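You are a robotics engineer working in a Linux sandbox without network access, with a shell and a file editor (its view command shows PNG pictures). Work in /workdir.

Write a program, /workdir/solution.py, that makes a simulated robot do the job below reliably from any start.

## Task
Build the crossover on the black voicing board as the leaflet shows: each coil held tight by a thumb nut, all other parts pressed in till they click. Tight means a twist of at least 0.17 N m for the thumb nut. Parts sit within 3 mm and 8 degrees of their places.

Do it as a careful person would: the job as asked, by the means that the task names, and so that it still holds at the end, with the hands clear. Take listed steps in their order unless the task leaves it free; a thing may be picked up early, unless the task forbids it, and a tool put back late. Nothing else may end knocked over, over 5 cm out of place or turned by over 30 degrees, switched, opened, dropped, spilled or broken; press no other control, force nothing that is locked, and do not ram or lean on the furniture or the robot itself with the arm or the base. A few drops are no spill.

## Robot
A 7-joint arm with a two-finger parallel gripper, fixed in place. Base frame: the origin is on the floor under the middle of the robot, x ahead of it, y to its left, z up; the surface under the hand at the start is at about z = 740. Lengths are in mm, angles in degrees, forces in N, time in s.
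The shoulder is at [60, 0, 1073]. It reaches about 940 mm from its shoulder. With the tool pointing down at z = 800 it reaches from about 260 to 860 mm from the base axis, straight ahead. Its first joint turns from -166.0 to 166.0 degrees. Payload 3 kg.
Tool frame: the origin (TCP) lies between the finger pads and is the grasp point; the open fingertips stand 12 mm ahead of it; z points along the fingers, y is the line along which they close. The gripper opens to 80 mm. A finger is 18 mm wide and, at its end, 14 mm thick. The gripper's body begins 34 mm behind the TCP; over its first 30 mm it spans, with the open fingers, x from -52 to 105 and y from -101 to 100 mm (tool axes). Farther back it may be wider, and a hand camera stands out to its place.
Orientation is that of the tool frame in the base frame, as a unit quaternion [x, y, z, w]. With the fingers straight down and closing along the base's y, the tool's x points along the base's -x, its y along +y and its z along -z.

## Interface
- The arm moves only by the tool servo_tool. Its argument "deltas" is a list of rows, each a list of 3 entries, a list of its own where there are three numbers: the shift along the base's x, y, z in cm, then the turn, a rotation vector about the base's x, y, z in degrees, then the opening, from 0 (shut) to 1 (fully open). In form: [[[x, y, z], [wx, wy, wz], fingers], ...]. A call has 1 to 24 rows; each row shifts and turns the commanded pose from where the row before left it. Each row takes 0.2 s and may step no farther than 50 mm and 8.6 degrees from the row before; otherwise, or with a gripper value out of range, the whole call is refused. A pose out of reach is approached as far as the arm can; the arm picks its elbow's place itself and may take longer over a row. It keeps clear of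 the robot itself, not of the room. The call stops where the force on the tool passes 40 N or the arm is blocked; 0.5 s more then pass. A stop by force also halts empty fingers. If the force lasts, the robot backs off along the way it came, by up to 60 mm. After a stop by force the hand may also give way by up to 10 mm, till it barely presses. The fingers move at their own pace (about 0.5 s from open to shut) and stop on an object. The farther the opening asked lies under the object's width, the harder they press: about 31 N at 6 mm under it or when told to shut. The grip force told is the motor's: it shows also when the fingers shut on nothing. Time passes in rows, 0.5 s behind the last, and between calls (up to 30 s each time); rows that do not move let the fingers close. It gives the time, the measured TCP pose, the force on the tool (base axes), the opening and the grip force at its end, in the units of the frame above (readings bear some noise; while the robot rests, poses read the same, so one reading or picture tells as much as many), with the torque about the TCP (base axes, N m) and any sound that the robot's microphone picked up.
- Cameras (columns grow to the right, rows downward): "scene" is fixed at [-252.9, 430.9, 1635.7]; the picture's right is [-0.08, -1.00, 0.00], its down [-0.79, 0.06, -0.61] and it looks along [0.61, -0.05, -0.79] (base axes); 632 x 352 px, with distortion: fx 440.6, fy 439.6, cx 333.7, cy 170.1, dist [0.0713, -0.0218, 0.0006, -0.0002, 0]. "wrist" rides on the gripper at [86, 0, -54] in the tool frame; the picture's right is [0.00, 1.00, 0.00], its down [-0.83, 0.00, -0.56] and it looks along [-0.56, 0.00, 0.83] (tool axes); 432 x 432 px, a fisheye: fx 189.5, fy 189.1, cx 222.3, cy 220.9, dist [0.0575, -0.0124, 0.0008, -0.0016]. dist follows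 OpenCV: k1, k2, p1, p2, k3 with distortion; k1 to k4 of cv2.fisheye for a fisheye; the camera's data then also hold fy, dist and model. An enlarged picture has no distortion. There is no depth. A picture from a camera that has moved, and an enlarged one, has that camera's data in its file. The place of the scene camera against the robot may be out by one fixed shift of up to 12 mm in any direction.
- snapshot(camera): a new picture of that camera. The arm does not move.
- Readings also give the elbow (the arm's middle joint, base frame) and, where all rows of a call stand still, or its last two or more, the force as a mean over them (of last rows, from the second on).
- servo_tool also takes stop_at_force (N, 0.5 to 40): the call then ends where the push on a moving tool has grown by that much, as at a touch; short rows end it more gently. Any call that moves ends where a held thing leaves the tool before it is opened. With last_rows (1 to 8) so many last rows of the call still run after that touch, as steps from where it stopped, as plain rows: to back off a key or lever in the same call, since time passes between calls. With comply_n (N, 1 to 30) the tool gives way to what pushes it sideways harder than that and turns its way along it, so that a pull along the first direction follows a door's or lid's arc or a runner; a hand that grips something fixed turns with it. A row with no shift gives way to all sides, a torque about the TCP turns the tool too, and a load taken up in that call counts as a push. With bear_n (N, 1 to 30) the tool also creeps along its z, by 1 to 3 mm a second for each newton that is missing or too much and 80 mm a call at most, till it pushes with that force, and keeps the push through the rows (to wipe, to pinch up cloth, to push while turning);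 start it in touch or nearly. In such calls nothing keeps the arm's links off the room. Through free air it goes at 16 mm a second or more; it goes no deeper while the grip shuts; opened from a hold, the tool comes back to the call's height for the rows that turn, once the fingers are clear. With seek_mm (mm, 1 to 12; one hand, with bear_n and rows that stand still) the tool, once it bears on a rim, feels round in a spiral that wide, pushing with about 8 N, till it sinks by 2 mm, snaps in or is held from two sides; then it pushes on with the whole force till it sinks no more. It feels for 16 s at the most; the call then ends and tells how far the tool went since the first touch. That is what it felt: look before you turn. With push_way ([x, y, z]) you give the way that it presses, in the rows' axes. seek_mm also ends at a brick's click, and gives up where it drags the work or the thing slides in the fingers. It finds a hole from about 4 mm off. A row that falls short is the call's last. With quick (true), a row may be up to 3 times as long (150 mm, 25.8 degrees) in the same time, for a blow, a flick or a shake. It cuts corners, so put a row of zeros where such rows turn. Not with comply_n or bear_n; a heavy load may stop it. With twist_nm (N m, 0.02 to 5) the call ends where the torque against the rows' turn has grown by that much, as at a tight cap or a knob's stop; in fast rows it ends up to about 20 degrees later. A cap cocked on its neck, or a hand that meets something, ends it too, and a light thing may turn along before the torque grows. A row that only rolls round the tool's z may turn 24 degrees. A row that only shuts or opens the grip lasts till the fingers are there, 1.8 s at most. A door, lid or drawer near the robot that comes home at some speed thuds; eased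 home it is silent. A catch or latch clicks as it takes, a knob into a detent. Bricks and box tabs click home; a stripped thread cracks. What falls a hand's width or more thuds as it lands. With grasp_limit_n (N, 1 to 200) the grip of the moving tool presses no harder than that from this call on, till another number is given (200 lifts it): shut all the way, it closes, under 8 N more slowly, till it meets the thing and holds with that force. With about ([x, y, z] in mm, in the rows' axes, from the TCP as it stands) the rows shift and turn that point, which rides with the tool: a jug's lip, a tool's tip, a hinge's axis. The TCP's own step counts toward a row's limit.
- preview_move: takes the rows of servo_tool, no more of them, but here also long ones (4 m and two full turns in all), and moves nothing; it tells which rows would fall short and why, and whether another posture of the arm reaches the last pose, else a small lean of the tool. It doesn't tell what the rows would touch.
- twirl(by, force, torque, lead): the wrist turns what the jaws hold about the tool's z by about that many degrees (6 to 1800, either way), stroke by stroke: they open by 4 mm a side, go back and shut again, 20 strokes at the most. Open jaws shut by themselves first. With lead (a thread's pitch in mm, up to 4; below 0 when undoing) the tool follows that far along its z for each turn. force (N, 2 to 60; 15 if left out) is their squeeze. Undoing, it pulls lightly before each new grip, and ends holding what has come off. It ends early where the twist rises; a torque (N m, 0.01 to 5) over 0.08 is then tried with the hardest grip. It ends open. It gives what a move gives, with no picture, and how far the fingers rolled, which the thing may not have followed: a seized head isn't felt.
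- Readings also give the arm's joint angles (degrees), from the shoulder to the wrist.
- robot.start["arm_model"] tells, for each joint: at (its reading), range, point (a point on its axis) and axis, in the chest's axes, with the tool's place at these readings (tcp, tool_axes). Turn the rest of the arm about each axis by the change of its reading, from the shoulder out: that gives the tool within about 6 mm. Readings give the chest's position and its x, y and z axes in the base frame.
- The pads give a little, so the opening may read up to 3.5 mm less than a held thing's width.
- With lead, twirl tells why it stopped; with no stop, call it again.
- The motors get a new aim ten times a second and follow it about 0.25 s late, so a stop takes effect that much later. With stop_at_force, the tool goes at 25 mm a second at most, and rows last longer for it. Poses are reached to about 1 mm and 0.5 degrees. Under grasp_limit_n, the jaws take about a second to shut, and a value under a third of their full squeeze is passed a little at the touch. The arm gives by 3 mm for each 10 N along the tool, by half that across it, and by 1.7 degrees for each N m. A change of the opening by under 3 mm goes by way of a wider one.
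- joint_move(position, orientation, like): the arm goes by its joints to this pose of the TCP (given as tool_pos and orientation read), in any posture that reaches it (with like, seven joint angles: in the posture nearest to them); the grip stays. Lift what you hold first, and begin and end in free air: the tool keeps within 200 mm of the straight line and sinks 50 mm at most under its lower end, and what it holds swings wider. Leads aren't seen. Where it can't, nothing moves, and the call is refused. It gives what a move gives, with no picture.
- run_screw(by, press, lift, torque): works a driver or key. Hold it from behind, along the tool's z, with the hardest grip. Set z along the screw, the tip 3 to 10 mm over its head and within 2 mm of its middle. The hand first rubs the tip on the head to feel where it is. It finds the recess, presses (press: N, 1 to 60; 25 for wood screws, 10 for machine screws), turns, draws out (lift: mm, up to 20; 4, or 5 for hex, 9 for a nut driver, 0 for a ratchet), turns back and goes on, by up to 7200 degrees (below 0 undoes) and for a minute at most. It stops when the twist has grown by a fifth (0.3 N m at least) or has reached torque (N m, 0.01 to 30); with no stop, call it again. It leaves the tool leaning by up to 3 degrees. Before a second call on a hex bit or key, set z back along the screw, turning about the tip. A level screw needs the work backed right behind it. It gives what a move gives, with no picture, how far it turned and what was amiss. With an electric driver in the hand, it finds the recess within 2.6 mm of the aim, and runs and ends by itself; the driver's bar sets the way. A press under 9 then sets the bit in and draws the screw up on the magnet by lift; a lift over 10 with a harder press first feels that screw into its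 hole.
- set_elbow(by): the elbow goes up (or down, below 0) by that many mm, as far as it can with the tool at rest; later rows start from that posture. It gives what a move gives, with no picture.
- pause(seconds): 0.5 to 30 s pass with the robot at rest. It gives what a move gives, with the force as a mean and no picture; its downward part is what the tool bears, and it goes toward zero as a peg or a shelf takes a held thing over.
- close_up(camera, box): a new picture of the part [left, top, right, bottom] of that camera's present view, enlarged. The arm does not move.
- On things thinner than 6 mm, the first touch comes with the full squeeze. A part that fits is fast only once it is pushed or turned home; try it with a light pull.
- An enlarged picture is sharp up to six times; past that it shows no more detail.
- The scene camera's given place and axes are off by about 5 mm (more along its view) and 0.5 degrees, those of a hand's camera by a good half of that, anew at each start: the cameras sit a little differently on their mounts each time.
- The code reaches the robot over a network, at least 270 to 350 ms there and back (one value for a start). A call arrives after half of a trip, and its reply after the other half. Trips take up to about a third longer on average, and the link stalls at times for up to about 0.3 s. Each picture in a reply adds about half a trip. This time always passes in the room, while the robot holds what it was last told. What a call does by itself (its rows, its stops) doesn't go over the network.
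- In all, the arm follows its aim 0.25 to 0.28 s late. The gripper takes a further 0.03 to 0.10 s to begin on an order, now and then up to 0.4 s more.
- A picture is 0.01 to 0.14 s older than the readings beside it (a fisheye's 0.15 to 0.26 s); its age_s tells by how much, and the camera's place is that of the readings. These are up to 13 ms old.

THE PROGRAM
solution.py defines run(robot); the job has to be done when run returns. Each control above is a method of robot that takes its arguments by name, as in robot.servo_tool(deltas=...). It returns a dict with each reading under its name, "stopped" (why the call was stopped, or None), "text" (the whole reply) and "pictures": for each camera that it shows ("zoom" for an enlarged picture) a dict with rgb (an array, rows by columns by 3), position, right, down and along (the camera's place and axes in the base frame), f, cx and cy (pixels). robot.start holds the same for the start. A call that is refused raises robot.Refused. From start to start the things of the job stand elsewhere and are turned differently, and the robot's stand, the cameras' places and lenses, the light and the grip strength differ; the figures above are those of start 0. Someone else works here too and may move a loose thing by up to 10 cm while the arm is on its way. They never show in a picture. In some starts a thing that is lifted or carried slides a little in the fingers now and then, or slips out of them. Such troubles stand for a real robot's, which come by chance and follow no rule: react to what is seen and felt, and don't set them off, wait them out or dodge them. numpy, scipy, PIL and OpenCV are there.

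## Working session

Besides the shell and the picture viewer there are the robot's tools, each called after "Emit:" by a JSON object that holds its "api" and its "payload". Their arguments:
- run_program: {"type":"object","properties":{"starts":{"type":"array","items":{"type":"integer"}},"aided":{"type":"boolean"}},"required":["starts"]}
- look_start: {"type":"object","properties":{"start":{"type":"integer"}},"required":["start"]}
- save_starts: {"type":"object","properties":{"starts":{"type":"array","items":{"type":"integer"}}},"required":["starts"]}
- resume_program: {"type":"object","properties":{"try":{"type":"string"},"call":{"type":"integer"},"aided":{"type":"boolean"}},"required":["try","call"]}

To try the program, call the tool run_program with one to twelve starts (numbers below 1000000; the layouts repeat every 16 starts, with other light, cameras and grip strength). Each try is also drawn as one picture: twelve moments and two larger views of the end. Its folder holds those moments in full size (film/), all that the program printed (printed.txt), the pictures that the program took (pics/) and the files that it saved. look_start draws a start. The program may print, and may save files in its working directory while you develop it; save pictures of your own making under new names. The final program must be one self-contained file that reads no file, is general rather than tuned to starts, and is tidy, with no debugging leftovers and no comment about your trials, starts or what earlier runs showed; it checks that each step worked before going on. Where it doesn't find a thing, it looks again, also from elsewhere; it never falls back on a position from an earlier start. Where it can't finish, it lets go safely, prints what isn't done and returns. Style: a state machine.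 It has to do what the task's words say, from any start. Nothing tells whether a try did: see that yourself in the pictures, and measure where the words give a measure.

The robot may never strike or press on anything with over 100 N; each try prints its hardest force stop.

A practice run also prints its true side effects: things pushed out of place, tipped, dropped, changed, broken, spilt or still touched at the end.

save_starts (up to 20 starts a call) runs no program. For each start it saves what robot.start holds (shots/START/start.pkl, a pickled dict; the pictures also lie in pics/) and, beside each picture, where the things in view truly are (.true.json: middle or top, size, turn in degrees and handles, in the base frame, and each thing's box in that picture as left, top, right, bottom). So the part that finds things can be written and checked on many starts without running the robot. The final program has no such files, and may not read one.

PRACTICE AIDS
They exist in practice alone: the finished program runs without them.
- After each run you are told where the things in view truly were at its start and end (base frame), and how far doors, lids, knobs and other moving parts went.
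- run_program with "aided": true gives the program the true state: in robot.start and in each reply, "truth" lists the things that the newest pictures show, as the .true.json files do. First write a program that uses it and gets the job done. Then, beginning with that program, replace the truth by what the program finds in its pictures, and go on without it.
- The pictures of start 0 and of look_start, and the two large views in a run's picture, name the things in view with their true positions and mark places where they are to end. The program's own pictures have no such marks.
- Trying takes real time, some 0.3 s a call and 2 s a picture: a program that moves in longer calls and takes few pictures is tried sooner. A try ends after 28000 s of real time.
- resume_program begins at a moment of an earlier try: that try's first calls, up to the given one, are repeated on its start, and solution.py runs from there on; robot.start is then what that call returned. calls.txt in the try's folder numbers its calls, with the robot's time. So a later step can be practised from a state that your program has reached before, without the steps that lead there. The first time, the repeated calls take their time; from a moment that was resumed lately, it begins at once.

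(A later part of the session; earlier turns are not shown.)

```bash
cd /workdir; cat src/a_geometry.py src/b_things.py
```

```text
"""Builds the two-way crossover on the voicing board, step by step as the leaflet shows.

Lengths are in mm and angles in degrees. A pose is a 4x4 matrix in the base frame.
The board's frame has u to the right, v toward the leaflet and its origin in the middle of the top face.
"""
from dataclasses import dataclass, field
from itertools import product

import cv2
import numpy as np
from scipy.optimize import least_squares
from scipy.spatial import cKDTree
from scipy.spatial.transform import Rotation

X, Y, Z = np.eye(3)


# ---------------------------------------------------------------- geometry

def pose(rotation=np.eye(3), position=(0, 0, 0)):
    """Pose(s) from rotation matrices and positions; leading axes broadcast."""
    rotation, position = np.asarray(rotation, float), np.asarray(position, float)
    out = np.zeros(np.broadcast_shapes(rotation.shape[:-2], position.shape[:-1]) + (4, 4))
    out[..., :3, :3], out[..., :3, 3], out[..., 3, 3] = rotation, position, 1
    return out


def shift(x=0, y=0, z=0):
    return pose(position=(x, y, z))


def rotation(vector):
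    vector = np.asarray(vector, float)
    return Rotation.from_rotvec(vector.reshape(-1, 3), degrees=True).as_matrix().reshape(vector.shape + (3,))


def turn(axis, degrees):
    return pose(rotation(np.multiply.outer(degrees, axis)))


def rotvec(matrix):
    return Rotation.from_matrix(matrix[..., :3, :3]).as_rotvec(degrees=True)


def inverse(frame):
    back = np.swapaxes(frame[..., :3, :3], -1, -2)
    return pose(back, -(back @ frame[..., :3, 3:])[..., 0])


def place(frame, points):
    return np.asarray(points, float) @ np.swapaxes(frame[..., :3, :3], -1, -2) + (
        frame[:3, 3] if frame.ndim == 2 else frame[..., None, :3, 3])


def nudged(frame, step):
    """The pose shifted by step[:3] and turned about its own origin by step[3:], both in base axes."""
    step = np.asarray(step, float)
    return pose(rotation(step[..., 3:]) @ frame[..., :3, :3], frame[..., :3, 3] + step[..., :3])


def raised(frame, height):
    return shift(z=height) @ frame


def unit(vector):
    return vector / (np.linalg.norm(vector, axis=-1, keepdims=True) + 1e-9)


def wrap(degrees, low=-180):
    return (degrees - low) % 360 + low


def heading(vector):
    return np.degrees(np.arctan2(vector[..., 1], vector[..., 0]))


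def angle(a, b):
    return np.degrees(np.arccos(np.clip(np.sum(unit(a) * unit(b), -1), -1, 1)))


def apart(a, b):
    return np.linalg.norm(a[..., :3, 3] - b[..., :3, 3], axis=-1)


def circle(count):
    steps = np.arange(count) * 2 * np.pi / count
    return np.c_[np.cos(steps), np.sin(steps), 0 * steps]


def grid(*axes):
    return np.stack(np.meshgrid(*axes, indexing="ij"), -1).reshape(-1, len(axes))


def span(low, high, step):
    return np.linspace(low, high, int(np.ceil((high - low) / step)) + 1)


def shell(low, high, step):
    """Points on the surface of a box."""
    points = grid(*(span(a, b, step) for a, b in zip(low, high)))
    return points[(np.isclose(points, low) | np.isclose(points, high)).any(1)]


# ---------------------------------------------------------------- shapes

class Solid:
    """A box (three sizes) or an upright cylinder (diameter and height) round a centre."""

    def __init__(self, size, centre=(0, 0, 0)):
        self.round = len(size) == 2
        self.half = np.array([size[0], size[-2], size[-1]]) / 2
        self.centre = np.array(centre, float)

    def crossing(self, points, ways, grow=0.0):
        """Where rays enter and leave the solid, as multiples of their ways."""
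        start, half, ways = points - self.centre, self.half + grow, ways + 1e-9
        near, far = (-half * np.sign(ways) - start) / ways, (half * np.sign(ways) - start) / ways
        if self.round:
            a, b = np.sum(ways[..., :2] ** 2, -1), np.sum(start[..., :2] * ways[..., :2], -1)
            root = np.sqrt(np.maximum(b * b - a * (np.sum(start[..., :2] ** 2, -1) - half[0] ** 2), 0))
            return np.maximum(near[..., 2], (-b - root) / a), np.minimum(far[..., 2], (root - b) / a)
        return near.max(-1), far.min(-1)

    def hides(self, points, eye, grow=-0.2):
        near, far = self.crossing(points, eye - points, grow)
        return np.maximum(near, 0) < np.minimum(far, 1)

    def edges(self, step):
        if self.round:
            return [ring(self.centre + side * self.half * Z, self.half[0], step) for side in (-1, 1)]
        corners = self.centre + self.half * np.array(list(product((-1, 1), repeat=3)))
        return [line(a, b, step) for a in corners for b in corners if (a < b).sum() == 1 and (a <= b).all()]

    def flanks(self, eye, step):
        """The two straight sides of a cylinder's outline, for each eye."""
        towards = (eye - self.centre) * (1, 1, 0)
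        inward = np.minimum(self.half[0] / (np.linalg.norm(towards, axis=-1, keepdims=True) + 1e-9), 1)
        across = np.cross(Z, unit(towards)) * np.sqrt(1 - inward ** 2)
        axis = line(self.centre - self.half * Z, self.centre + self.half * Z, step)[:, :3]
        return np.concatenate([axis + self.half[0] * (unit(towards) * inward + side * across) for side in (-1, 1)], -2)

    def skin(self, step):
        points = shell(-self.half, self.half, step)
        if self.round:
            points[:, :2] = unit(points[:, :2]) * abs(points[:, :2]).max(1, keepdims=True)
        return points + self.centre


def line(start, end, step):
    """Points along an edge, each followed by the piece of edge that it stands for."""
    count = max(2, round(np.linalg.norm(np.subtract(end, start)) / step))
    piece = np.subtract(end, start) / count
    return np.c_[start + np.outer(np.arange(count) + 0.5, piece), np.tile(piece, (count, 1))]


def ring(centre, radius, step):
    spokes = circle(max(12, round(2 * np.pi * radius / step))) * radius
    return np.c_[centre + spokes, np.cross(Z, spokes) * 2 * np.pi / len(spokes)]


def loop(corners, step):
    return np.vstack([line(a, b, step) for a, b in zip(corners, np.roll(corners, -1, 0))])


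def patch(points, normals):
    """Points on a part's surface, each followed by the normal there."""
    return np.c_[points, np.broadcast_to(normals, np.shape(points))]


def faces(solid, step):
    """Patches all over a box, away from its edges."""
    points = solid.skin(step) - solid.centre
    outer = abs(points) > solid.half - 0.1
    return patch(points + solid.centre, np.sign(points) * outer)[outer.sum(1) == 1]


def belt(radius, heights):
    return np.vstack([patch(circle(16) * radius + Z * z, circle(16)) for z in heights])


def lids(radii, heights):
    return np.vstack([patch(circle(12) * r + Z * z, Z * np.sign(z)) for r in radii for z in heights])


@dataclass(frozen=True)
class Paint:
    """Log ratios of red and of blue to green, against the table's; dark paint is darker than all around it."""
    red: float
    blue: float
    dark: bool = False


PRINT = "print"
COPPER, BRASS, BLACK = Paint(0.6, -0.42), Paint(0.2, -0.9), Paint(0.01, 0.02, dark=True)
LEG = 7


@dataclass(eq=False)
class Kind:
    """What one sort of part looks like. Its frame lies in the middle of the body, z up as it sits on the board."""
    name: str
    body: Solid
    solids: list
    paints: dict
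    marks: list
    rests: tuple = (Z,)     # the directions that may point up when it lies still
    pitch: float = 0        # between its two legs, if it has any

    def __post_init__(self):
        self.step = np.clip(self.body.half.sum() / 16, 2, 8)
        self.legs = [Solid((2, LEG), (side * self.pitch / 2, 0, -self.body.half[2] - LEG / 2))
                     for side in (-1, 1) if self.pitch]
        self.edges = np.vstack([edge for solid in self.solids for edge in solid.edges(self.step)] + self.marks)
        self.hull = self.body.skin(2 * self.step)
        self.skin = np.vstack([self.hull] + [leg.skin(4) for leg in self.legs])
        self.spins = self.body.round and not self.pitch

    def outline(self, eye, legs):
        """Points and pieces of the edges, for eyes given in the part's frame."""
        edges = [np.broadcast_to(self.edges, (len(eye),) + self.edges.shape)]
        for solid in self.solids + self.legs * legs:
            if solid.round and solid.half[2] > 1.5:
                points = solid.flanks(eye, self.step)
                edges.append(np.concatenate([points, 0 * points + 4 * solid.half * Z / points.shape[1]], -1))
        edges = np.concatenate(edges, 1)
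        return edges[..., :3], edges[..., 3:]

    def hides(self, points, eye):
        return np.any([solid.hides(points, eye) for solid in self.solids], 0)


def coil(name, diameter, height, paint):
    ends = (-height / 2, height / 2)
    flanges = [Solid((diameter, 2), Z * (z - np.sign(z))) for z in ends]
    winding = Solid((diameter - 5.6, height - 4))
    return Kind(name, Solid((diameter, height)), flanges + [winding],
                {paint: lids((0.2 * diameter, 0.4 * diameter), ends), COPPER: belt(winding.half[0], (-height / 5, 0))},
                [ring(Z * z, 3.5, 1) for z in ends], (Z, X))


def resistor(name, paint):
    seams = [loop([(x, -5.8, -5.8), (x, 5.8, -5.8), (x, 5.8, 5.8), (x, -5.8, 5.8)], 2.5) for x in (-22, 22)]
    label = patch(grid(span(-14, 14, 2), [0], [6]), Z)
    return Kind(name, Solid((56, 12, 12)), [Solid((55.4, 11.6, 11.6))],
                {paint: faces(Solid((44, 12, 12)), 4), PRINT: label}, seams, (Z, Y, -Z))


def terminal():
    screws = [ring((x, 0, 12), 3.5, 1.5) for x in (-5.2, 5.2)]
    mouths = [loop([(x - 3, y, 0), (x + 3, y, 0), (x + 3, y, 7), (x - 3, y, 7)], 2) for x in (-5.1, 5.1) for y in (-7, 7)]
    body = Solid((22, 14, 24))
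    plastic = faces(body, 2.5)
    x, y, z = plastic[:, :3].T
    bare = ~((abs(abs(x) - 5.1) < 4) & np.where(z > 11, abs(y) < 4, abs(z - 3.5) < 4))
    return Kind("terminal block", body, [Solid((21.5, 13.5, 23.5))], {Paint(-0.6, -0.38): plastic[bare][::2]},
                screws + mouths, (Z, Y, X, -Z))


def thumb_nut():
    knurl, collar = Solid((24.3, 8.6), Z * 2.4), Solid((14, 5), -Z * 4.5)
    return Kind("thumb nut", Solid((25, 14)), [knurl, collar],
                {BRASS: np.vstack([lids((4, 10), (7, -2)), belt(12.2, (0, 2, 4))])},
                [ring(Z * z, 4.3, 1.5) for z in (-7, 7)], (Z, -Z, X))


def box_capacitor(name, size, pitch, paint):
    body = Solid(size)
    return Kind(name, body, [Solid(np.subtract(size, 0.6))], {paint: faces(body, 5)}, [], (Z, Y, X, -Z), pitch)


def round_capacitor():
    sleeve = np.vstack([belt(12.5, (-16, -10, 0, 10, 16)), lids((11,), (19,)), lids((4, 9), (-19,))])
    return Kind("round capacitor", Solid((25, 38)), [Solid((24.8, 37.2))], {BLACK: sleeve},
                [ring(Z * 19, 9.9, 2)], (Z, Y, -Z), 10)


def leaflet():
    sheet = Solid((423, 307, 1), (0, 153.5, -0.5))
    panels = ([(79, 12, 0), (191, 12, 0), (191, 81, 0), (79, 81, 0)], [(-61, 39, 0), (43, 9, 0), (62, 62, 0), (-38, 91, 0)])
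    return Kind("leaflet", sheet, [sheet], {Paint(0.02, -0.04): faces(sheet, 30)}, [loop(p, 6) for p in panels])


# ---------------------------------------------------------------- the bench and the leaflet's steps

BOARD = (320, 200, 18)
RINGS = ((-108, 60, 29.6), (-25, 60, 24.6), (45, 60, 19.6))                     # u, v, radius
SOCKETS = ((-75, -6, 44, 22, 30), (-8, -6, 34, 18, 22.5), (50, -6, 28, 15, 15),  # u, v, length, width, pitch
           (122, 62, 24, 18, 10), (122, 2, 24, 18, 10))
FRAMES = {"LOW": (-136, -2), "IN": (-136, -52), "HIGH": (136, -56)}
CLIPS = ((-68, -68), (2, -68), (72, -68))
SOCKET_TOP, FRAME_TOP, CLIP_TOP, STUD_OVER_COIL = 8, 9, 13, 12.5
TRAY = Solid((140, 170, 15), (274, 25, -10.5))
TABLE = ((-490, -240), (465, 330))                                               # the working area's corners
TEST_GEAR = Solid((260, 700, 95), (-635, 100, 29.5))

WHITE_RESISTOR = resistor("white resistor", Paint(0.01, -0.01))
GREEN_RESISTOR = resistor("green resistor", Paint(-0.27, -0.2))
TERMINAL, NUT, ROUND_CAPACITOR = terminal(), thumb_nut(), round_capacitor()
COILS = (coil("cream coil", 56, 26, Paint(0.04, -0.13)), coil("orange coil", 46, 22, Paint(0.42, -0.5)),
         coil("grey coil", 36, 19, Paint(-0.01, 0.02)))
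BOX_CAPACITORS = (box_capacitor("red capacitor", (42, 20, 32), 30, Paint(0.8, -0.04)),
                  box_capacitor("blue capacitor", (32, 16, 26), 22.5, Paint(-0.32, 0.48)),
                  box_capacitor("yellow capacitor", (26, 13, 21), 15, Paint(0.1, -0.95)))
KINDS = (WHITE_RESISTOR, GREEN_RESISTOR, TERMINAL, NUT, ROUND_CAPACITOR, *COILS, *BOX_CAPACITORS)
LEAFLET, LEAFLET_LEAN = leaflet(), 30


@dataclass(eq=False)
class Slot:
    """A part's place on the board; entry is how far above its seat the part first meets its holder."""
    name: str
    kind: Kind
    u: float
    v: float
    floor: float
    entry: float

    def seat(self, board):
        return board @ shift(self.u, self.v, self.floor + self.kind.body.half[2])


def leaflet_steps():
    """All places, in the order of the leaflet's steps."""
    resistors = (WHITE_RESISTOR, GREEN_RESISTOR, WHITE_RESISTOR)
    studs = [(f"L{i + 1}", kind, u, v, 2 * kind.body.half[2]) for i, (kind, (u, v, _)) in enumerate(zip(COILS, RINGS))]
    capacitors = BOX_CAPACITORS + (ROUND_CAPACITOR,) * 2
    return ([Slot(f"R{i + 1}", kind, *at, 4, CLIP_TOP - 4) for i, (kind, at) in enumerate(zip(resistors, CLIPS))]
            + [Slot(name, TERMINAL, *at, 0, FRAME_TOP) for name, at in FRAMES.items()]
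            + [Slot(name, kind, u, v, 0, height + STUD_OVER_COIL) for name, kind, u, v, height in studs]
            + [Slot(name, NUT, u, v, height, STUD_OVER_COIL) for name, _, u, v, height in studs]
            + [Slot(f"C{i + 1}", kind, *at[:2], SOCKET_TOP, LEG) for i, (kind, at) in enumerate(zip(capacitors, SOCKETS))])


def fixtures():
    """All that is fixed to the bench, in the board's frame."""
    def block(u, v, *size):
        return Solid(size, (u, v, size[-1] / 2))

    return ([Solid(BOARD, -Z * BOARD[2] / 2), TRAY, TEST_GEAR]
            + [block(u, v, length, width, SOCKET_TOP) for u, v, length, width, _ in SOCKETS]
            + [block(u, v, 28, 20, FRAME_TOP) for u, v in FRAMES.values()]
            + [block(u + side * 26, v, 10, 20, CLIP_TOP) for u, v in CLIPS for side in (-1, 1)]
            + [block(u, v, 6, 2 * kind.body.half[2] + STUD_OVER_COIL) for kind, (u, v, _) in zip(COILS, RINGS)])


CAMERA = pose(np.array([[0, 1, 0], [-0.8269, 0, -0.5623], [-0.5623, 0, 0.8269]]).T, (86, 0, -54))
PAD = ((-9, 9), (-10, 12))      # the extent of a finger pad along the tool's x and z
PALM = -34


def finger_solids(opening):
    return [Solid((width, thickness, high - low), (0, side * (opening + thickness) / 2, (low + high) / 2))
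            for side in (-1, 1) for width, thickness, low, high in ((18, 14, -6, 12), (20, 19, -16, -6), (22, 24, PALM, -16))]


HAND_BODY = (Solid((48, 202, 40), (0, 0, -54)), Solid((66, 214, 46), (0, 0, -92)), Solid((34, 42, 42), (-36, 0, -65)))
CAMERA_BODY = np.vstack([place(CAMERA, Solid((32, 30, 30), -Z * 19).skin(6)), Solid((70, 18, 30), (60, 0, -88)).skin(9)])
WRIST = np.vstack([Solid((184, 55), -Z * 137).skin(25), Solid((124, 140), -Z * 230).skin(25)])
```

```bash
cd /workdir; cat src/c_view.py src/d_match.py src/e_bench.py
```

```text
# ---------------------------------------------------------------- pictures

def blur(image, sigma):
    return cv2.GaussianBlur(image, (0, 0), sigma)


def sample(image, pixels):
    """Bilinear samples of an image at pixels of any shape; zero outside of it."""
    flat = np.ascontiguousarray(pixels, np.float32).reshape(-1, 2)
    padded = np.resize(flat, (len(flat) // 1024 + 1, 1024, 2))
    values = cv2.remap(image, padded, None, cv2.INTER_LINEAR).reshape(padded.size // 2, -1)
    return values[:len(flat)].reshape(pixels.shape[:-1] + image.shape[2:])


def peak(response):
    """Column and row of a map's maximum, between the pixels, and its value."""
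    row, column = np.unravel_index(response.argmax(), response.shape)
    padded = np.pad(response, 1, mode="reflect")
    lines = padded[row + 1, column:column + 3], padded[row:row + 3, column + 1]
    offsets = [0.5 * (a - c) / min(a - 2 * b + c, -1e-9) for a, b, c in lines]
    return np.add((column, row), offsets), response[row, column]


class Lens:
    """Where a camera stands and how it projects."""

    def __init__(self, picture):
        left, _, right = np.linalg.svd(np.array([picture[k] for k in ("right", "down", "along")], float).T)
        self.given = self.pose = pose(left @ right, picture["position"])
        self.focal = np.array([picture["f"], picture.get("fy", picture["f"])])
        self.middle = np.array([picture["cx"], picture["cy"]]) - 0.4
        self.model, self.dist = picture.get("model"), picture.get("dist")

    def project(self, points):
        local = (points - self.pose[:3, 3]) @ self.pose[:3, :3]
        plane, k = local[..., :2], self.dist
        if self.model == "fisheye":
            radius = np.linalg.norm(plane, axis=-1, keepdims=True) + 1e-9
            theta = np.arctan2(radius, local[..., 2:])
            plane = plane / radius * theta * np.polyval([*k[::-1], 1], np.minimum(theta, 1.5) ** 2)
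        else:
            plane = plane / np.maximum(local[..., 2:], 1e-3)
            if k is not None:
                plane = plane * np.polyval([k[1], k[0], 1], np.minimum(np.sum(plane ** 2, -1, keepdims=True), 2))
        return plane * self.focal + self.middle


class View(Lens):
    """A picture as log brightness and two colour ratios, which shadows hardly change."""

    def __init__(self, picture):
        super().__init__(picture)
        red, green, blue = np.log(picture["rgb"].astype(np.float32) + 12).transpose(2, 0, 1)
        self.image = np.dstack([(red + green + blue) / 3, red - green, blue - green])
        self.size = np.array(red.shape[::-1])

    def shows(self, points, margin=2):
        pixels = self.project(points)
        return ((pixels >= margin) & (pixels < self.size - 1 - margin)).all(-1)

    def flatten(self, frame, us, vs):
        """The picture laid on the plane z = 0 of a frame, rows along v and columns along u, and the plane's points."""
        points = place(frame, grid(vs, us, [0])[:, [1, 0, 2]]).reshape(len(vs), len(us), 3)
        pixels = self.project(points).astype(np.float32)
        return cv2.remap(self.image, pixels, None, cv2.INTER_LINEAR, borderMode=cv2.BORDER_REPLICATE), points


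def contrast(image, fine, coarse):
    return blur(image, fine) - blur(image, coarse)


def board_pattern(res, yaw):
    """The empty board's bright and dark marks, turned by yaw, and the area that they cover."""
    steps = np.arange(-(210 // res), 210 // res + 1) * res
    u, v, _ = place(turn(Z, -yaw), grid(steps, steps, [0])[:, [1, 0, 2]]).reshape(len(steps), -1, 3).transpose(2, 0, 1)
    marks = np.where((abs(u) < BOARD[0] / 2) & (abs(v) < BOARD[1] / 2), 0.0, 0.5)
    for su, sv, length, width, _ in SOCKETS:
        marks[(abs(u - su) < length / 2) & (abs(v - sv) < width / 2)] = 1.2
    for ru, rv, radius in RINGS:
        marks[abs(np.hypot(u - ru, v - rv) - radius) < res / 2] = 0.5
    marks[(abs(u) < 68) & (abs(v + 91) < 4)] = 0.5
    marks, area = contrast(marks, 1, 20 / res), (abs(u) < BOARD[0] / 2 + 12) & (abs(v) < BOARD[1] / 2 + 12)
    return ((marks - marks[area].mean()) * area).astype(np.float32), area.astype(np.float32)


def find_board(view, around, reach, yaws, res):
    """The best match of the board within reach of a point, and how good it is (0 to 1)."""
    steps = [np.arange(-r - 210, r + 211, res) for r in reach]
    flat, points = view.flatten(pose(position=around), *steps)
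    image = np.clip(contrast(flat[..., 0], 1, 20 / res), -0.5, 0.5) * view.shows(points).astype(np.float32)
    matches = []
    for yaw in yaws:
        marks, area = board_pattern(res, yaw)
        match = cv2.matchTemplate(image, marks, cv2.TM_CCORR) / np.linalg.norm(marks)
        at, score = peak(match / np.sqrt(cv2.matchTemplate(image ** 2, area, cv2.TM_CCORR) + 5))
        matches.append((score, yaw, *(at * res - reach)))
    score, yaw, dx, dy = max(matches)
    return pose(position=around) @ shift(dx, dy) @ turn(Z, yaw), score


def board_marks(view, board, reach):
    """Pairs of a point on the board and its pixel, for the rings and socket holes that a view shows."""
    marks = [((u, v, 0), radius + 3, lambda r, radius=radius: np.exp(-((r - radius) / 0.8) ** 2), 0.35)
             for u, v, radius in RINGS]
    marks += [((u + side * pitch / 2, v, SOCKET_TOP), 3.5, lambda r: np.tanh((r - 1.3) * 2), 0.6)
              for u, v, _, _, pitch in SOCKETS for side in (-1, 1) if reach < pitch / 2]
    pairs, res = [], 0.25
    for point, half, profile, least in marks:
        frame = board @ shift(*point)
        inner, outer = (np.arange(-round(h / res), round(h / res) + 1) * res for h in (half, half + reach))
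        flat, points = view.flatten(frame, outer, outer)
        pattern = profile(np.hypot(*np.meshgrid(inner, inner))).astype(np.float32)
        at, score = peak(cv2.matchTemplate(contrast(flat[..., 0], 0.5, 12), pattern, cv2.TM_CCOEFF_NORMED))
        offset = at * res - reach
        if score > least and abs(offset).max() < reach - res and view.shows(points).mean() > 0.9:
            pairs.append((*point, *view.project(place(frame, [*offset, 0]))))
    return np.reshape(pairs, (-1, 5))


def calibrate(views, board):
    """The board's pose and the error of the camera's mount, from views of the board; also the misfit left."""
    def model(x):
        return nudged(board, [*x[:3], 0, 0, x[3]]), nudged(np.eye(4), x[4:])

    def misfit(x):
        frame, mount = model(x)
        errors = [x[4:] / (200, 200, 200, 20, 20, 20)]
        for view, pairs in zip(views, seen):
            view.pose = view.given @ mount
            scale = apart(view.pose, frame) / view.focal[0]
            errors.append(scale * (view.project(place(frame, pairs[:, :3])) - pairs[:, 3:]).ravel())
        return np.concatenate(errors)

    x = np.zeros(10)
    for reach, loss, scale in ((16, "soft_l1", 0.5), (4, "soft_l1", 0.2), (2.5, "cauchy", 0.2)):
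        seen = [board_marks(view, model(x)[0], reach) for view in views]
        x = least_squares(misfit, x, loss=loss, f_scale=scale).x
        errors = misfit(x)
    return *model(x), np.median(abs(errors)) if len(errors) > 50 else np.inf


# ---------------------------------------------------------------- finding parts

class Sight:
    """A view prepared for matching: how well each pixel fits each slant of edge, and each paint."""
    SLANTS = 12

    def __init__(self, view, target, blocked=None, res=0.75):
        self.view, self.blocked = view, blocked
        self.scale = min(1.0, np.linalg.norm(view.pose[:3, 3] - target) / view.focal[0] / res)
        self.image = cv2.resize(view.image, None, fx=self.scale, fy=self.scale, interpolation=cv2.INTER_AREA)
        dx, dy = (cv2.Sobel(blur(self.image, 0.7), cv2.CV_32F, *order, scale=0.125) for order in ((1, 0), (0, 1)))
        cos, sin = np.sum(dx * dx - dy * dy, -1), np.sum(2 * dx * dy, -1)
        power = np.hypot(cos, sin) + 1e-9
        sharp = np.maximum(np.sqrt(power) - 0.8 * blur(np.sqrt(power), 2.5), 0)
        self.sharp = sharp / (sharp + 0.01)
        cos, sin = (blur(part * self.sharp / power, 0.8) for part in (cos, sin))
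        slants = np.arange(self.SLANTS) * 2 * np.pi / self.SLANTS
        self.edges = np.stack([cos * np.cos(a) + sin * np.sin(a) for a in slants]).astype(np.float32)
        self.painted = {PRINT: np.clip((blur(self.sharp, 1.5) - 0.2) / 0.2, 0, 1)}

    def paint(self, paint):
        if paint not in self.painted:
            colour, tint = np.array([paint.red, paint.blue], np.float32), self.image[..., 1:]
            share = np.clip(tint @ colour / (colour @ colour), 0.6, 1.5)
            spread = (0.16 if paint.dark else 0.06) + 0.2 * np.linalg.norm(colour) * share
            fit = np.exp(-np.sum((tint - share[..., None] * colour) ** 2, -1) / spread ** 2 / 2)
            if paint.dark:
                depth = cv2.morphologyEx(blur(self.image[..., 0], 1), cv2.MORPH_BLACKHAT, np.ones((57, 57), np.uint8))
                fit *= np.clip((depth - 0.55) / 0.3, 0, 1)
            self.painted[paint] = fit
        return self.painted[paint]

    def cells(self, pixels):
        """Indices into a flattened map."""
        column, row = np.rint((pixels + 0.5) * self.scale - 0.5).astype(np.int64).T
        return (row * self.image.shape[1] + column).T

    def visible(self, kind, frames, local):
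        """Base-frame points and whether each is in sight, for points of a part at several poses."""
        eye, points = self.view.pose[:3, 3], place(frames, local)
        seen = ~kind.hides(local, place(inverse(frames), [eye])) & self.view.shows(points)
        return points, seen & ~self.blocked(points, eye) if self.blocked else seen

    def outline(self, kind, frames, legs=True):
        """Points of a part's edges, their pixels, the normals there and their weights."""
        local, pieces = kind.outline(place(inverse(frames), [self.view.pose[:3, 3]]), legs)
        points, seen = self.visible(kind, frames, local)
        pixels = self.view.project(points)
        along = self.view.project(place(frames, local + pieces)) - pixels
        return points, pixels, unit(along[..., ::-1] * (1, -1)), seen * np.linalg.norm(along, axis=-1)

    def scores(self, kind, frames, offsets, legs=True):
        """For each pose and each offset from it, how well all four sides and all paints fit: 0 to about 0.8."""
        eye, middle = self.view.pose[:3, 3], frames[:, :3, 3].mean(0)
        moves = self.cells(self.view.project(middle + offsets) - self.view.project(middle) + 0.5 / self.scale - 0.5)

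        def sums(values, cells, weights):
            return np.array([w[..., used] @ values.take(c[used, None] + moves, mode="clip") for c, w, used
                             in zip(cells, weights.astype(np.float32), weights.any(1))])

        _, pixels, normals, weights = self.outline(kind, frames, legs)
        outward = heading(normals) + 180 * (np.sum(normals * (pixels - self.view.project(frames[:, None, :3, 3])), -1) < 0)
        main = np.angle(np.sum(weights * np.exp(4j * np.radians(outward)), 1, keepdims=True), deg=True) / 4
        weights = weights[:, None] * (np.rint((outward - main) / 90)[:, None] % 4 == np.arange(4)[:, None])
        weights *= np.linalg.norm(eye - middle) / self.view.focal[0]
        slant = np.rint(outward / 180 * self.SLANTS).astype(int) % self.SLANTS
        lengths = weights.sum(2, keepdims=True) + 1e-6
        sides = np.maximum(sums(self.edges, self.cells(pixels) + slant * self.sharp.size, weights) / lengths, 0)
        score = np.exp(np.sum(np.log(sides + 0.05) * lengths ** 0.5, 1) / np.sum(lengths ** 0.5, 1)) - 0.05
        score *= np.minimum(lengths.sum(1) / (3 * kind.body.half.sum()), 1)
        for paint, local in kind.paints.items():
            points, seen = self.visible(kind, frames, local[:, :3])
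            facing = np.sum(unit(eye - points) * (place(frames, local[:, :3] + local[:, 3:]) - points), -1)
            weights = (seen * np.maximum(facing - 0.2, 0))[:, None]
            share = (sums(self.paint(paint), self.cells(self.view.project(points)), weights) + 0.3) / (weights.sum(2, keepdims=True) + 0.5)
            score *= np.minimum(share[:, 0] / 0.6, 1)
        return score


def match(sights, kind, frames, reach, step=1.0, keep=1, legs=True):
    """The best of some poses, each tried at all level offsets within reach."""
    offsets = grid(span(-reach, reach, step), span(-reach, reach, step), [0])
    scores = np.mean([sight.scores(kind, frames, offsets, legs) for sight in sights], 0)
    best = np.argsort(-scores.max(1))[:keep]
    return [(scores[i].max(), pose(position=offsets[scores[i].argmax()]) @ frames[i]) for i in best]


def rating(sights, kind, frame, legs=True):
    return float(np.mean([sight.scores(kind, frame[None], np.zeros((1, 3)), legs) for sight in sights]))


def refine(sights, kind, frame, slack, axes=np.eye(3), legs=True, reaches=(2.0, 1.2, 0.7, 0.5)):
    """Pulls a pose onto the nearest edges; slack says how far it may shift along and turn about the axes."""
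    basis, state = np.kron(np.eye(2), axes) * slack, np.zeros(6)
    for reach in reaches:
        now, system, pull = nudged(frame, basis @ state), np.eye(6), -state
        for sight in sights:
            view = sight.view
            points, pixels, normals, weights = (a[0] for a in sight.outline(kind, now[None], legs))
            size = apart(view.pose, now) / view.focal[0]
            steps = np.linspace(-reach, reach, 21) * max(1, size / 0.35)
            profile = pixels[:, None] + normals[:, None] * steps[:, None] / size
            strength = np.linalg.norm(sample(view.image, profile + normals[:, None] * 0.8)
                                      - sample(view.image, profile - normals[:, None] * 0.8), axis=-1)
            tops = (strength[:, 1:-1] >= strength[:, :-2]) & (strength[:, 1:-1] > strength[:, 2:])
            worth = tops * strength[:, 1:-1] / (strength[:, 1:-1] + 0.06) * np.exp(-(steps[1:-1] / steps[-1]) ** 2)
            gaps, trust = steps[1:-1][worth.argmax(1)], worth.max(1) ** 2 * weights * size / 0.5
            moves = np.stack([(basis[:3, k] + np.cross(np.radians(basis[3:, k]), points - now[:3, 3])) for k in range(6)])
            slopes = np.sum((view.project(points + moves * 1e-3) - pixels) * normals, -1).T * size * 1e3
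            system, pull = system + slopes.T @ (slopes * trust[:, None]), pull + slopes.T @ (gaps * trust)
        state = state + np.linalg.solve(system, pull)
    return nudged(frame, basis @ state)


def upended(up):
    """The least turn that brings a direction of a part to the top."""
    return turn(unit(np.cross(up, Z)) if abs(up[2]) < 0.999 else X, angle(up, Z))


def resting(kind, turns, point, legs=True):
    """Poses with these turns whose lowest point lies on the level of a point."""
    skin = kind.skin if legs else kind.hull
    return pose(turns[..., :3, :3], point - np.multiply.outer(np.min(turns[..., 2, :3] @ skin.T, -1), Z))


def rest_turns(kind, ups, step=10):
    turns = []
    for up in ups:
        level = abs(up[2]) > 0.999
        turns += [turn(Z, yaw) @ upended(up) for yaw in ([0] if level and kind.body.round else range(0, 180 if level else 360, step))]
    return np.array(turns)


def spot(sight, kind, turns, tiles, least):
    """Rated poses of all parts of a kind that a view shows on some tiles, which are 40 mm wide."""
    promise = blur(sight.paint(next(iter(kind.paints))), 2) * np.minimum(blur(sight.sharp, 6) / 0.15, 1)
    probes = tiles[:, None] + grid(span(-20, 20, 4), span(-20, 20, 4), [kind.body.half[2]])
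    promise = promise.take(sight.cells(sight.view.project(probes)), mode="clip") * sight.view.shows(probes)
    found = []
    for tile in tiles[promise.max(1) > 0.45]:
        score, frame = match([sight], kind, resting(kind, turns, tile, legs=False), 22, 1.5, legs=False)[0]
        if score > least / 2:
            around = pose(position=frame[:3, 3]) @ turn(Z, [0] if kind.spins else span(-6, 6, 3)) @ pose(frame[:3, :3])
            found.append(match([sight], kind, around, 5, legs=False)[0])
    return [(score, frame) for score, frame in found if score > least]


def find_leaflet(views, table):
    """The pose of the leaflet's sheet, which leans back behind the board, and its rating."""
    sights = [Sight(view, table[:3, 3], res=2.5) for view in views]
    leans = turn(Z, span(-21, 21, 3)) @ turn(X, 90 - LEAFLET_LEAN)
    found = [match(sights, LEAFLET, table @ shift(u, v) @ leans, 12, 3)[0]
             for u, v in grid(span(-168, 168, 24), span(130, 298, 24))]
    frame = refine(sights, LEAFLET, max(found, key=lambda f: f[0])[1], (9, 9, 0, 0, 0, 3), reaches=(3, 2, 1, 1))
    return frame, rating(sights, LEAFLET, frame) * len(sights)


# ---------------------------------------------------------------- what stands where

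@dataclass(eq=False)
class Part:
    kind: Kind
    frame: np.ndarray
    score: float = 1.0
    slot: Slot = None

    def gap(self, other):
        """The least distance between this part and another."""
        return cKDTree(place(self.frame, self.kind.skin)).query(place(other.frame, other.kind.skin))[0].min()


class Relief:
    """The height of all things over the bench, on a 1 mm grid in the board's frame."""
    CORNER, SHAPE = np.array([-770, -430]), (1000, 1400)

    def __init__(self, board, heights=None):
        self.board, self.back = board, inverse(board)
        self.heights = np.full(self.SHAPE, -BOARD[2], np.float32) if heights is None else heights

    def stamp(self, solid, frame):
        corners = place(self.back @ frame, solid.centre + solid.half * np.array(list(product((-1, 1), repeat=3))))
        low, high = (np.clip(np.rint(edge(corners[:, :2], 0)) - self.CORNER, 0, np.flip(self.SHAPE) - 1).astype(int)
                     for edge in (np.min, np.max))
        cells = grid(range(low[0], high[0] + 1), range(low[1], high[1] + 1))
        local = inverse(frame) @ self.board
        near, far = solid.crossing(place(local, np.c_[cells + self.CORNER, np.zeros(len(cells))]), -local[:3, 2], 0.2)
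        column, row = cells[near < far].T
        self.heights[row, column] = np.maximum(self.heights[row, column], -near[near < far])

    def widened(self, margin):
        return Relief(self.board, cv2.dilate(self.heights, cv2.getStructuringElement(cv2.MORPH_ELLIPSE, (2 * margin + 1,) * 2)))

    def depth(self, points):
        """How far points, given in the board's frame, lie under the relief."""
        cells = np.clip(np.rint(points[..., :2] - self.CORNER).astype(int), 0, np.flip(self.SHAPE) - 1)
        return self.heights[cells[..., 1], cells[..., 0]] - points[..., 2]

    def sinking(self, frames, cloud):
        """How far a cloud of points must rise at each pose to be clear; below 0 it is clear by that much."""
        return self.depth(place(self.back @ frames, cloud)).max(-1)


class Bench:
    def __init__(self, board):
        self.board, self.leaflet, self.parts = board, None, []
        self.rebuild()

    def rebuild(self):
        self.back, self.table = inverse(self.board), raised(self.board, -BOARD[2])
        self.fixed = Relief(self.board)
        for solid in fixtures():
            self.fixed.stamp(solid, self.board)
        if self.leaflet is None:
            self.fixed.stamp(Solid((900, 307, 400), (0, 153.5, -200)), self.table @ shift(y=110) @ turn(X, 90 - LEAFLET_LEAN))
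        else:
            self.fixed.stamp(Solid((429, 310, 200), (0, 153.5, -98)), self.leaflet)

    def relief(self, without=None):
        relief = Relief(self.board, self.fixed.heights.copy())
        for part in self.parts:
            for solid in [part.kind.body, *part.kind.legs] * (part is not without):
                relief.stamp(solid, part.frame)
        return relief

    def loose(self, kind=None):
        return [part for part in self.parts if part.slot is None and kind in (None, part.kind)]

    def ground(self, points):
        """The points of the table, the tray or the board that lie under some points."""
        local = place(self.back, points) * (1, 1, 0) - Z * BOARD[2]
        for solid in fixtures()[:2]:
            over = (abs(local - solid.centre)[..., :2] < solid.half[:2]).all(-1)
            local[..., 2] = np.where(over, solid.centre[2] + solid.half[2], local[..., 2])
        return place(self.board, local)

    def tiles(self):
        return self.ground(place(self.board, grid(*(span(low + 15, high - 15, 40) for low, high in zip(*TABLE)), [0])))

    def hides(self, points, eye):
        if self.leaflet is None:
            return np.zeros(points.shape[:-1], bool)
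        back = inverse(self.leaflet)
        return LEAFLET.body.hides(place(back, points), place(back, eye), 3)

    def allows(self, kind, frame):
        """Whether a loose part could be there: on the table and inside nothing that is fixed or fitted."""
        at = place(self.back, frame[:3, 3])[:2]
        inside = self.fixed.depth(place(self.back @ frame, kind.hull)) > 5
        fitted = any(apart(frame, part.frame) < part.kind.body.half.min() + 6 for part in self.parts if part.slot)
        return (at > TABLE[0]).all() and (at < TABLE[1]).all() and inside.mean() < 0.08 and not fitted
```

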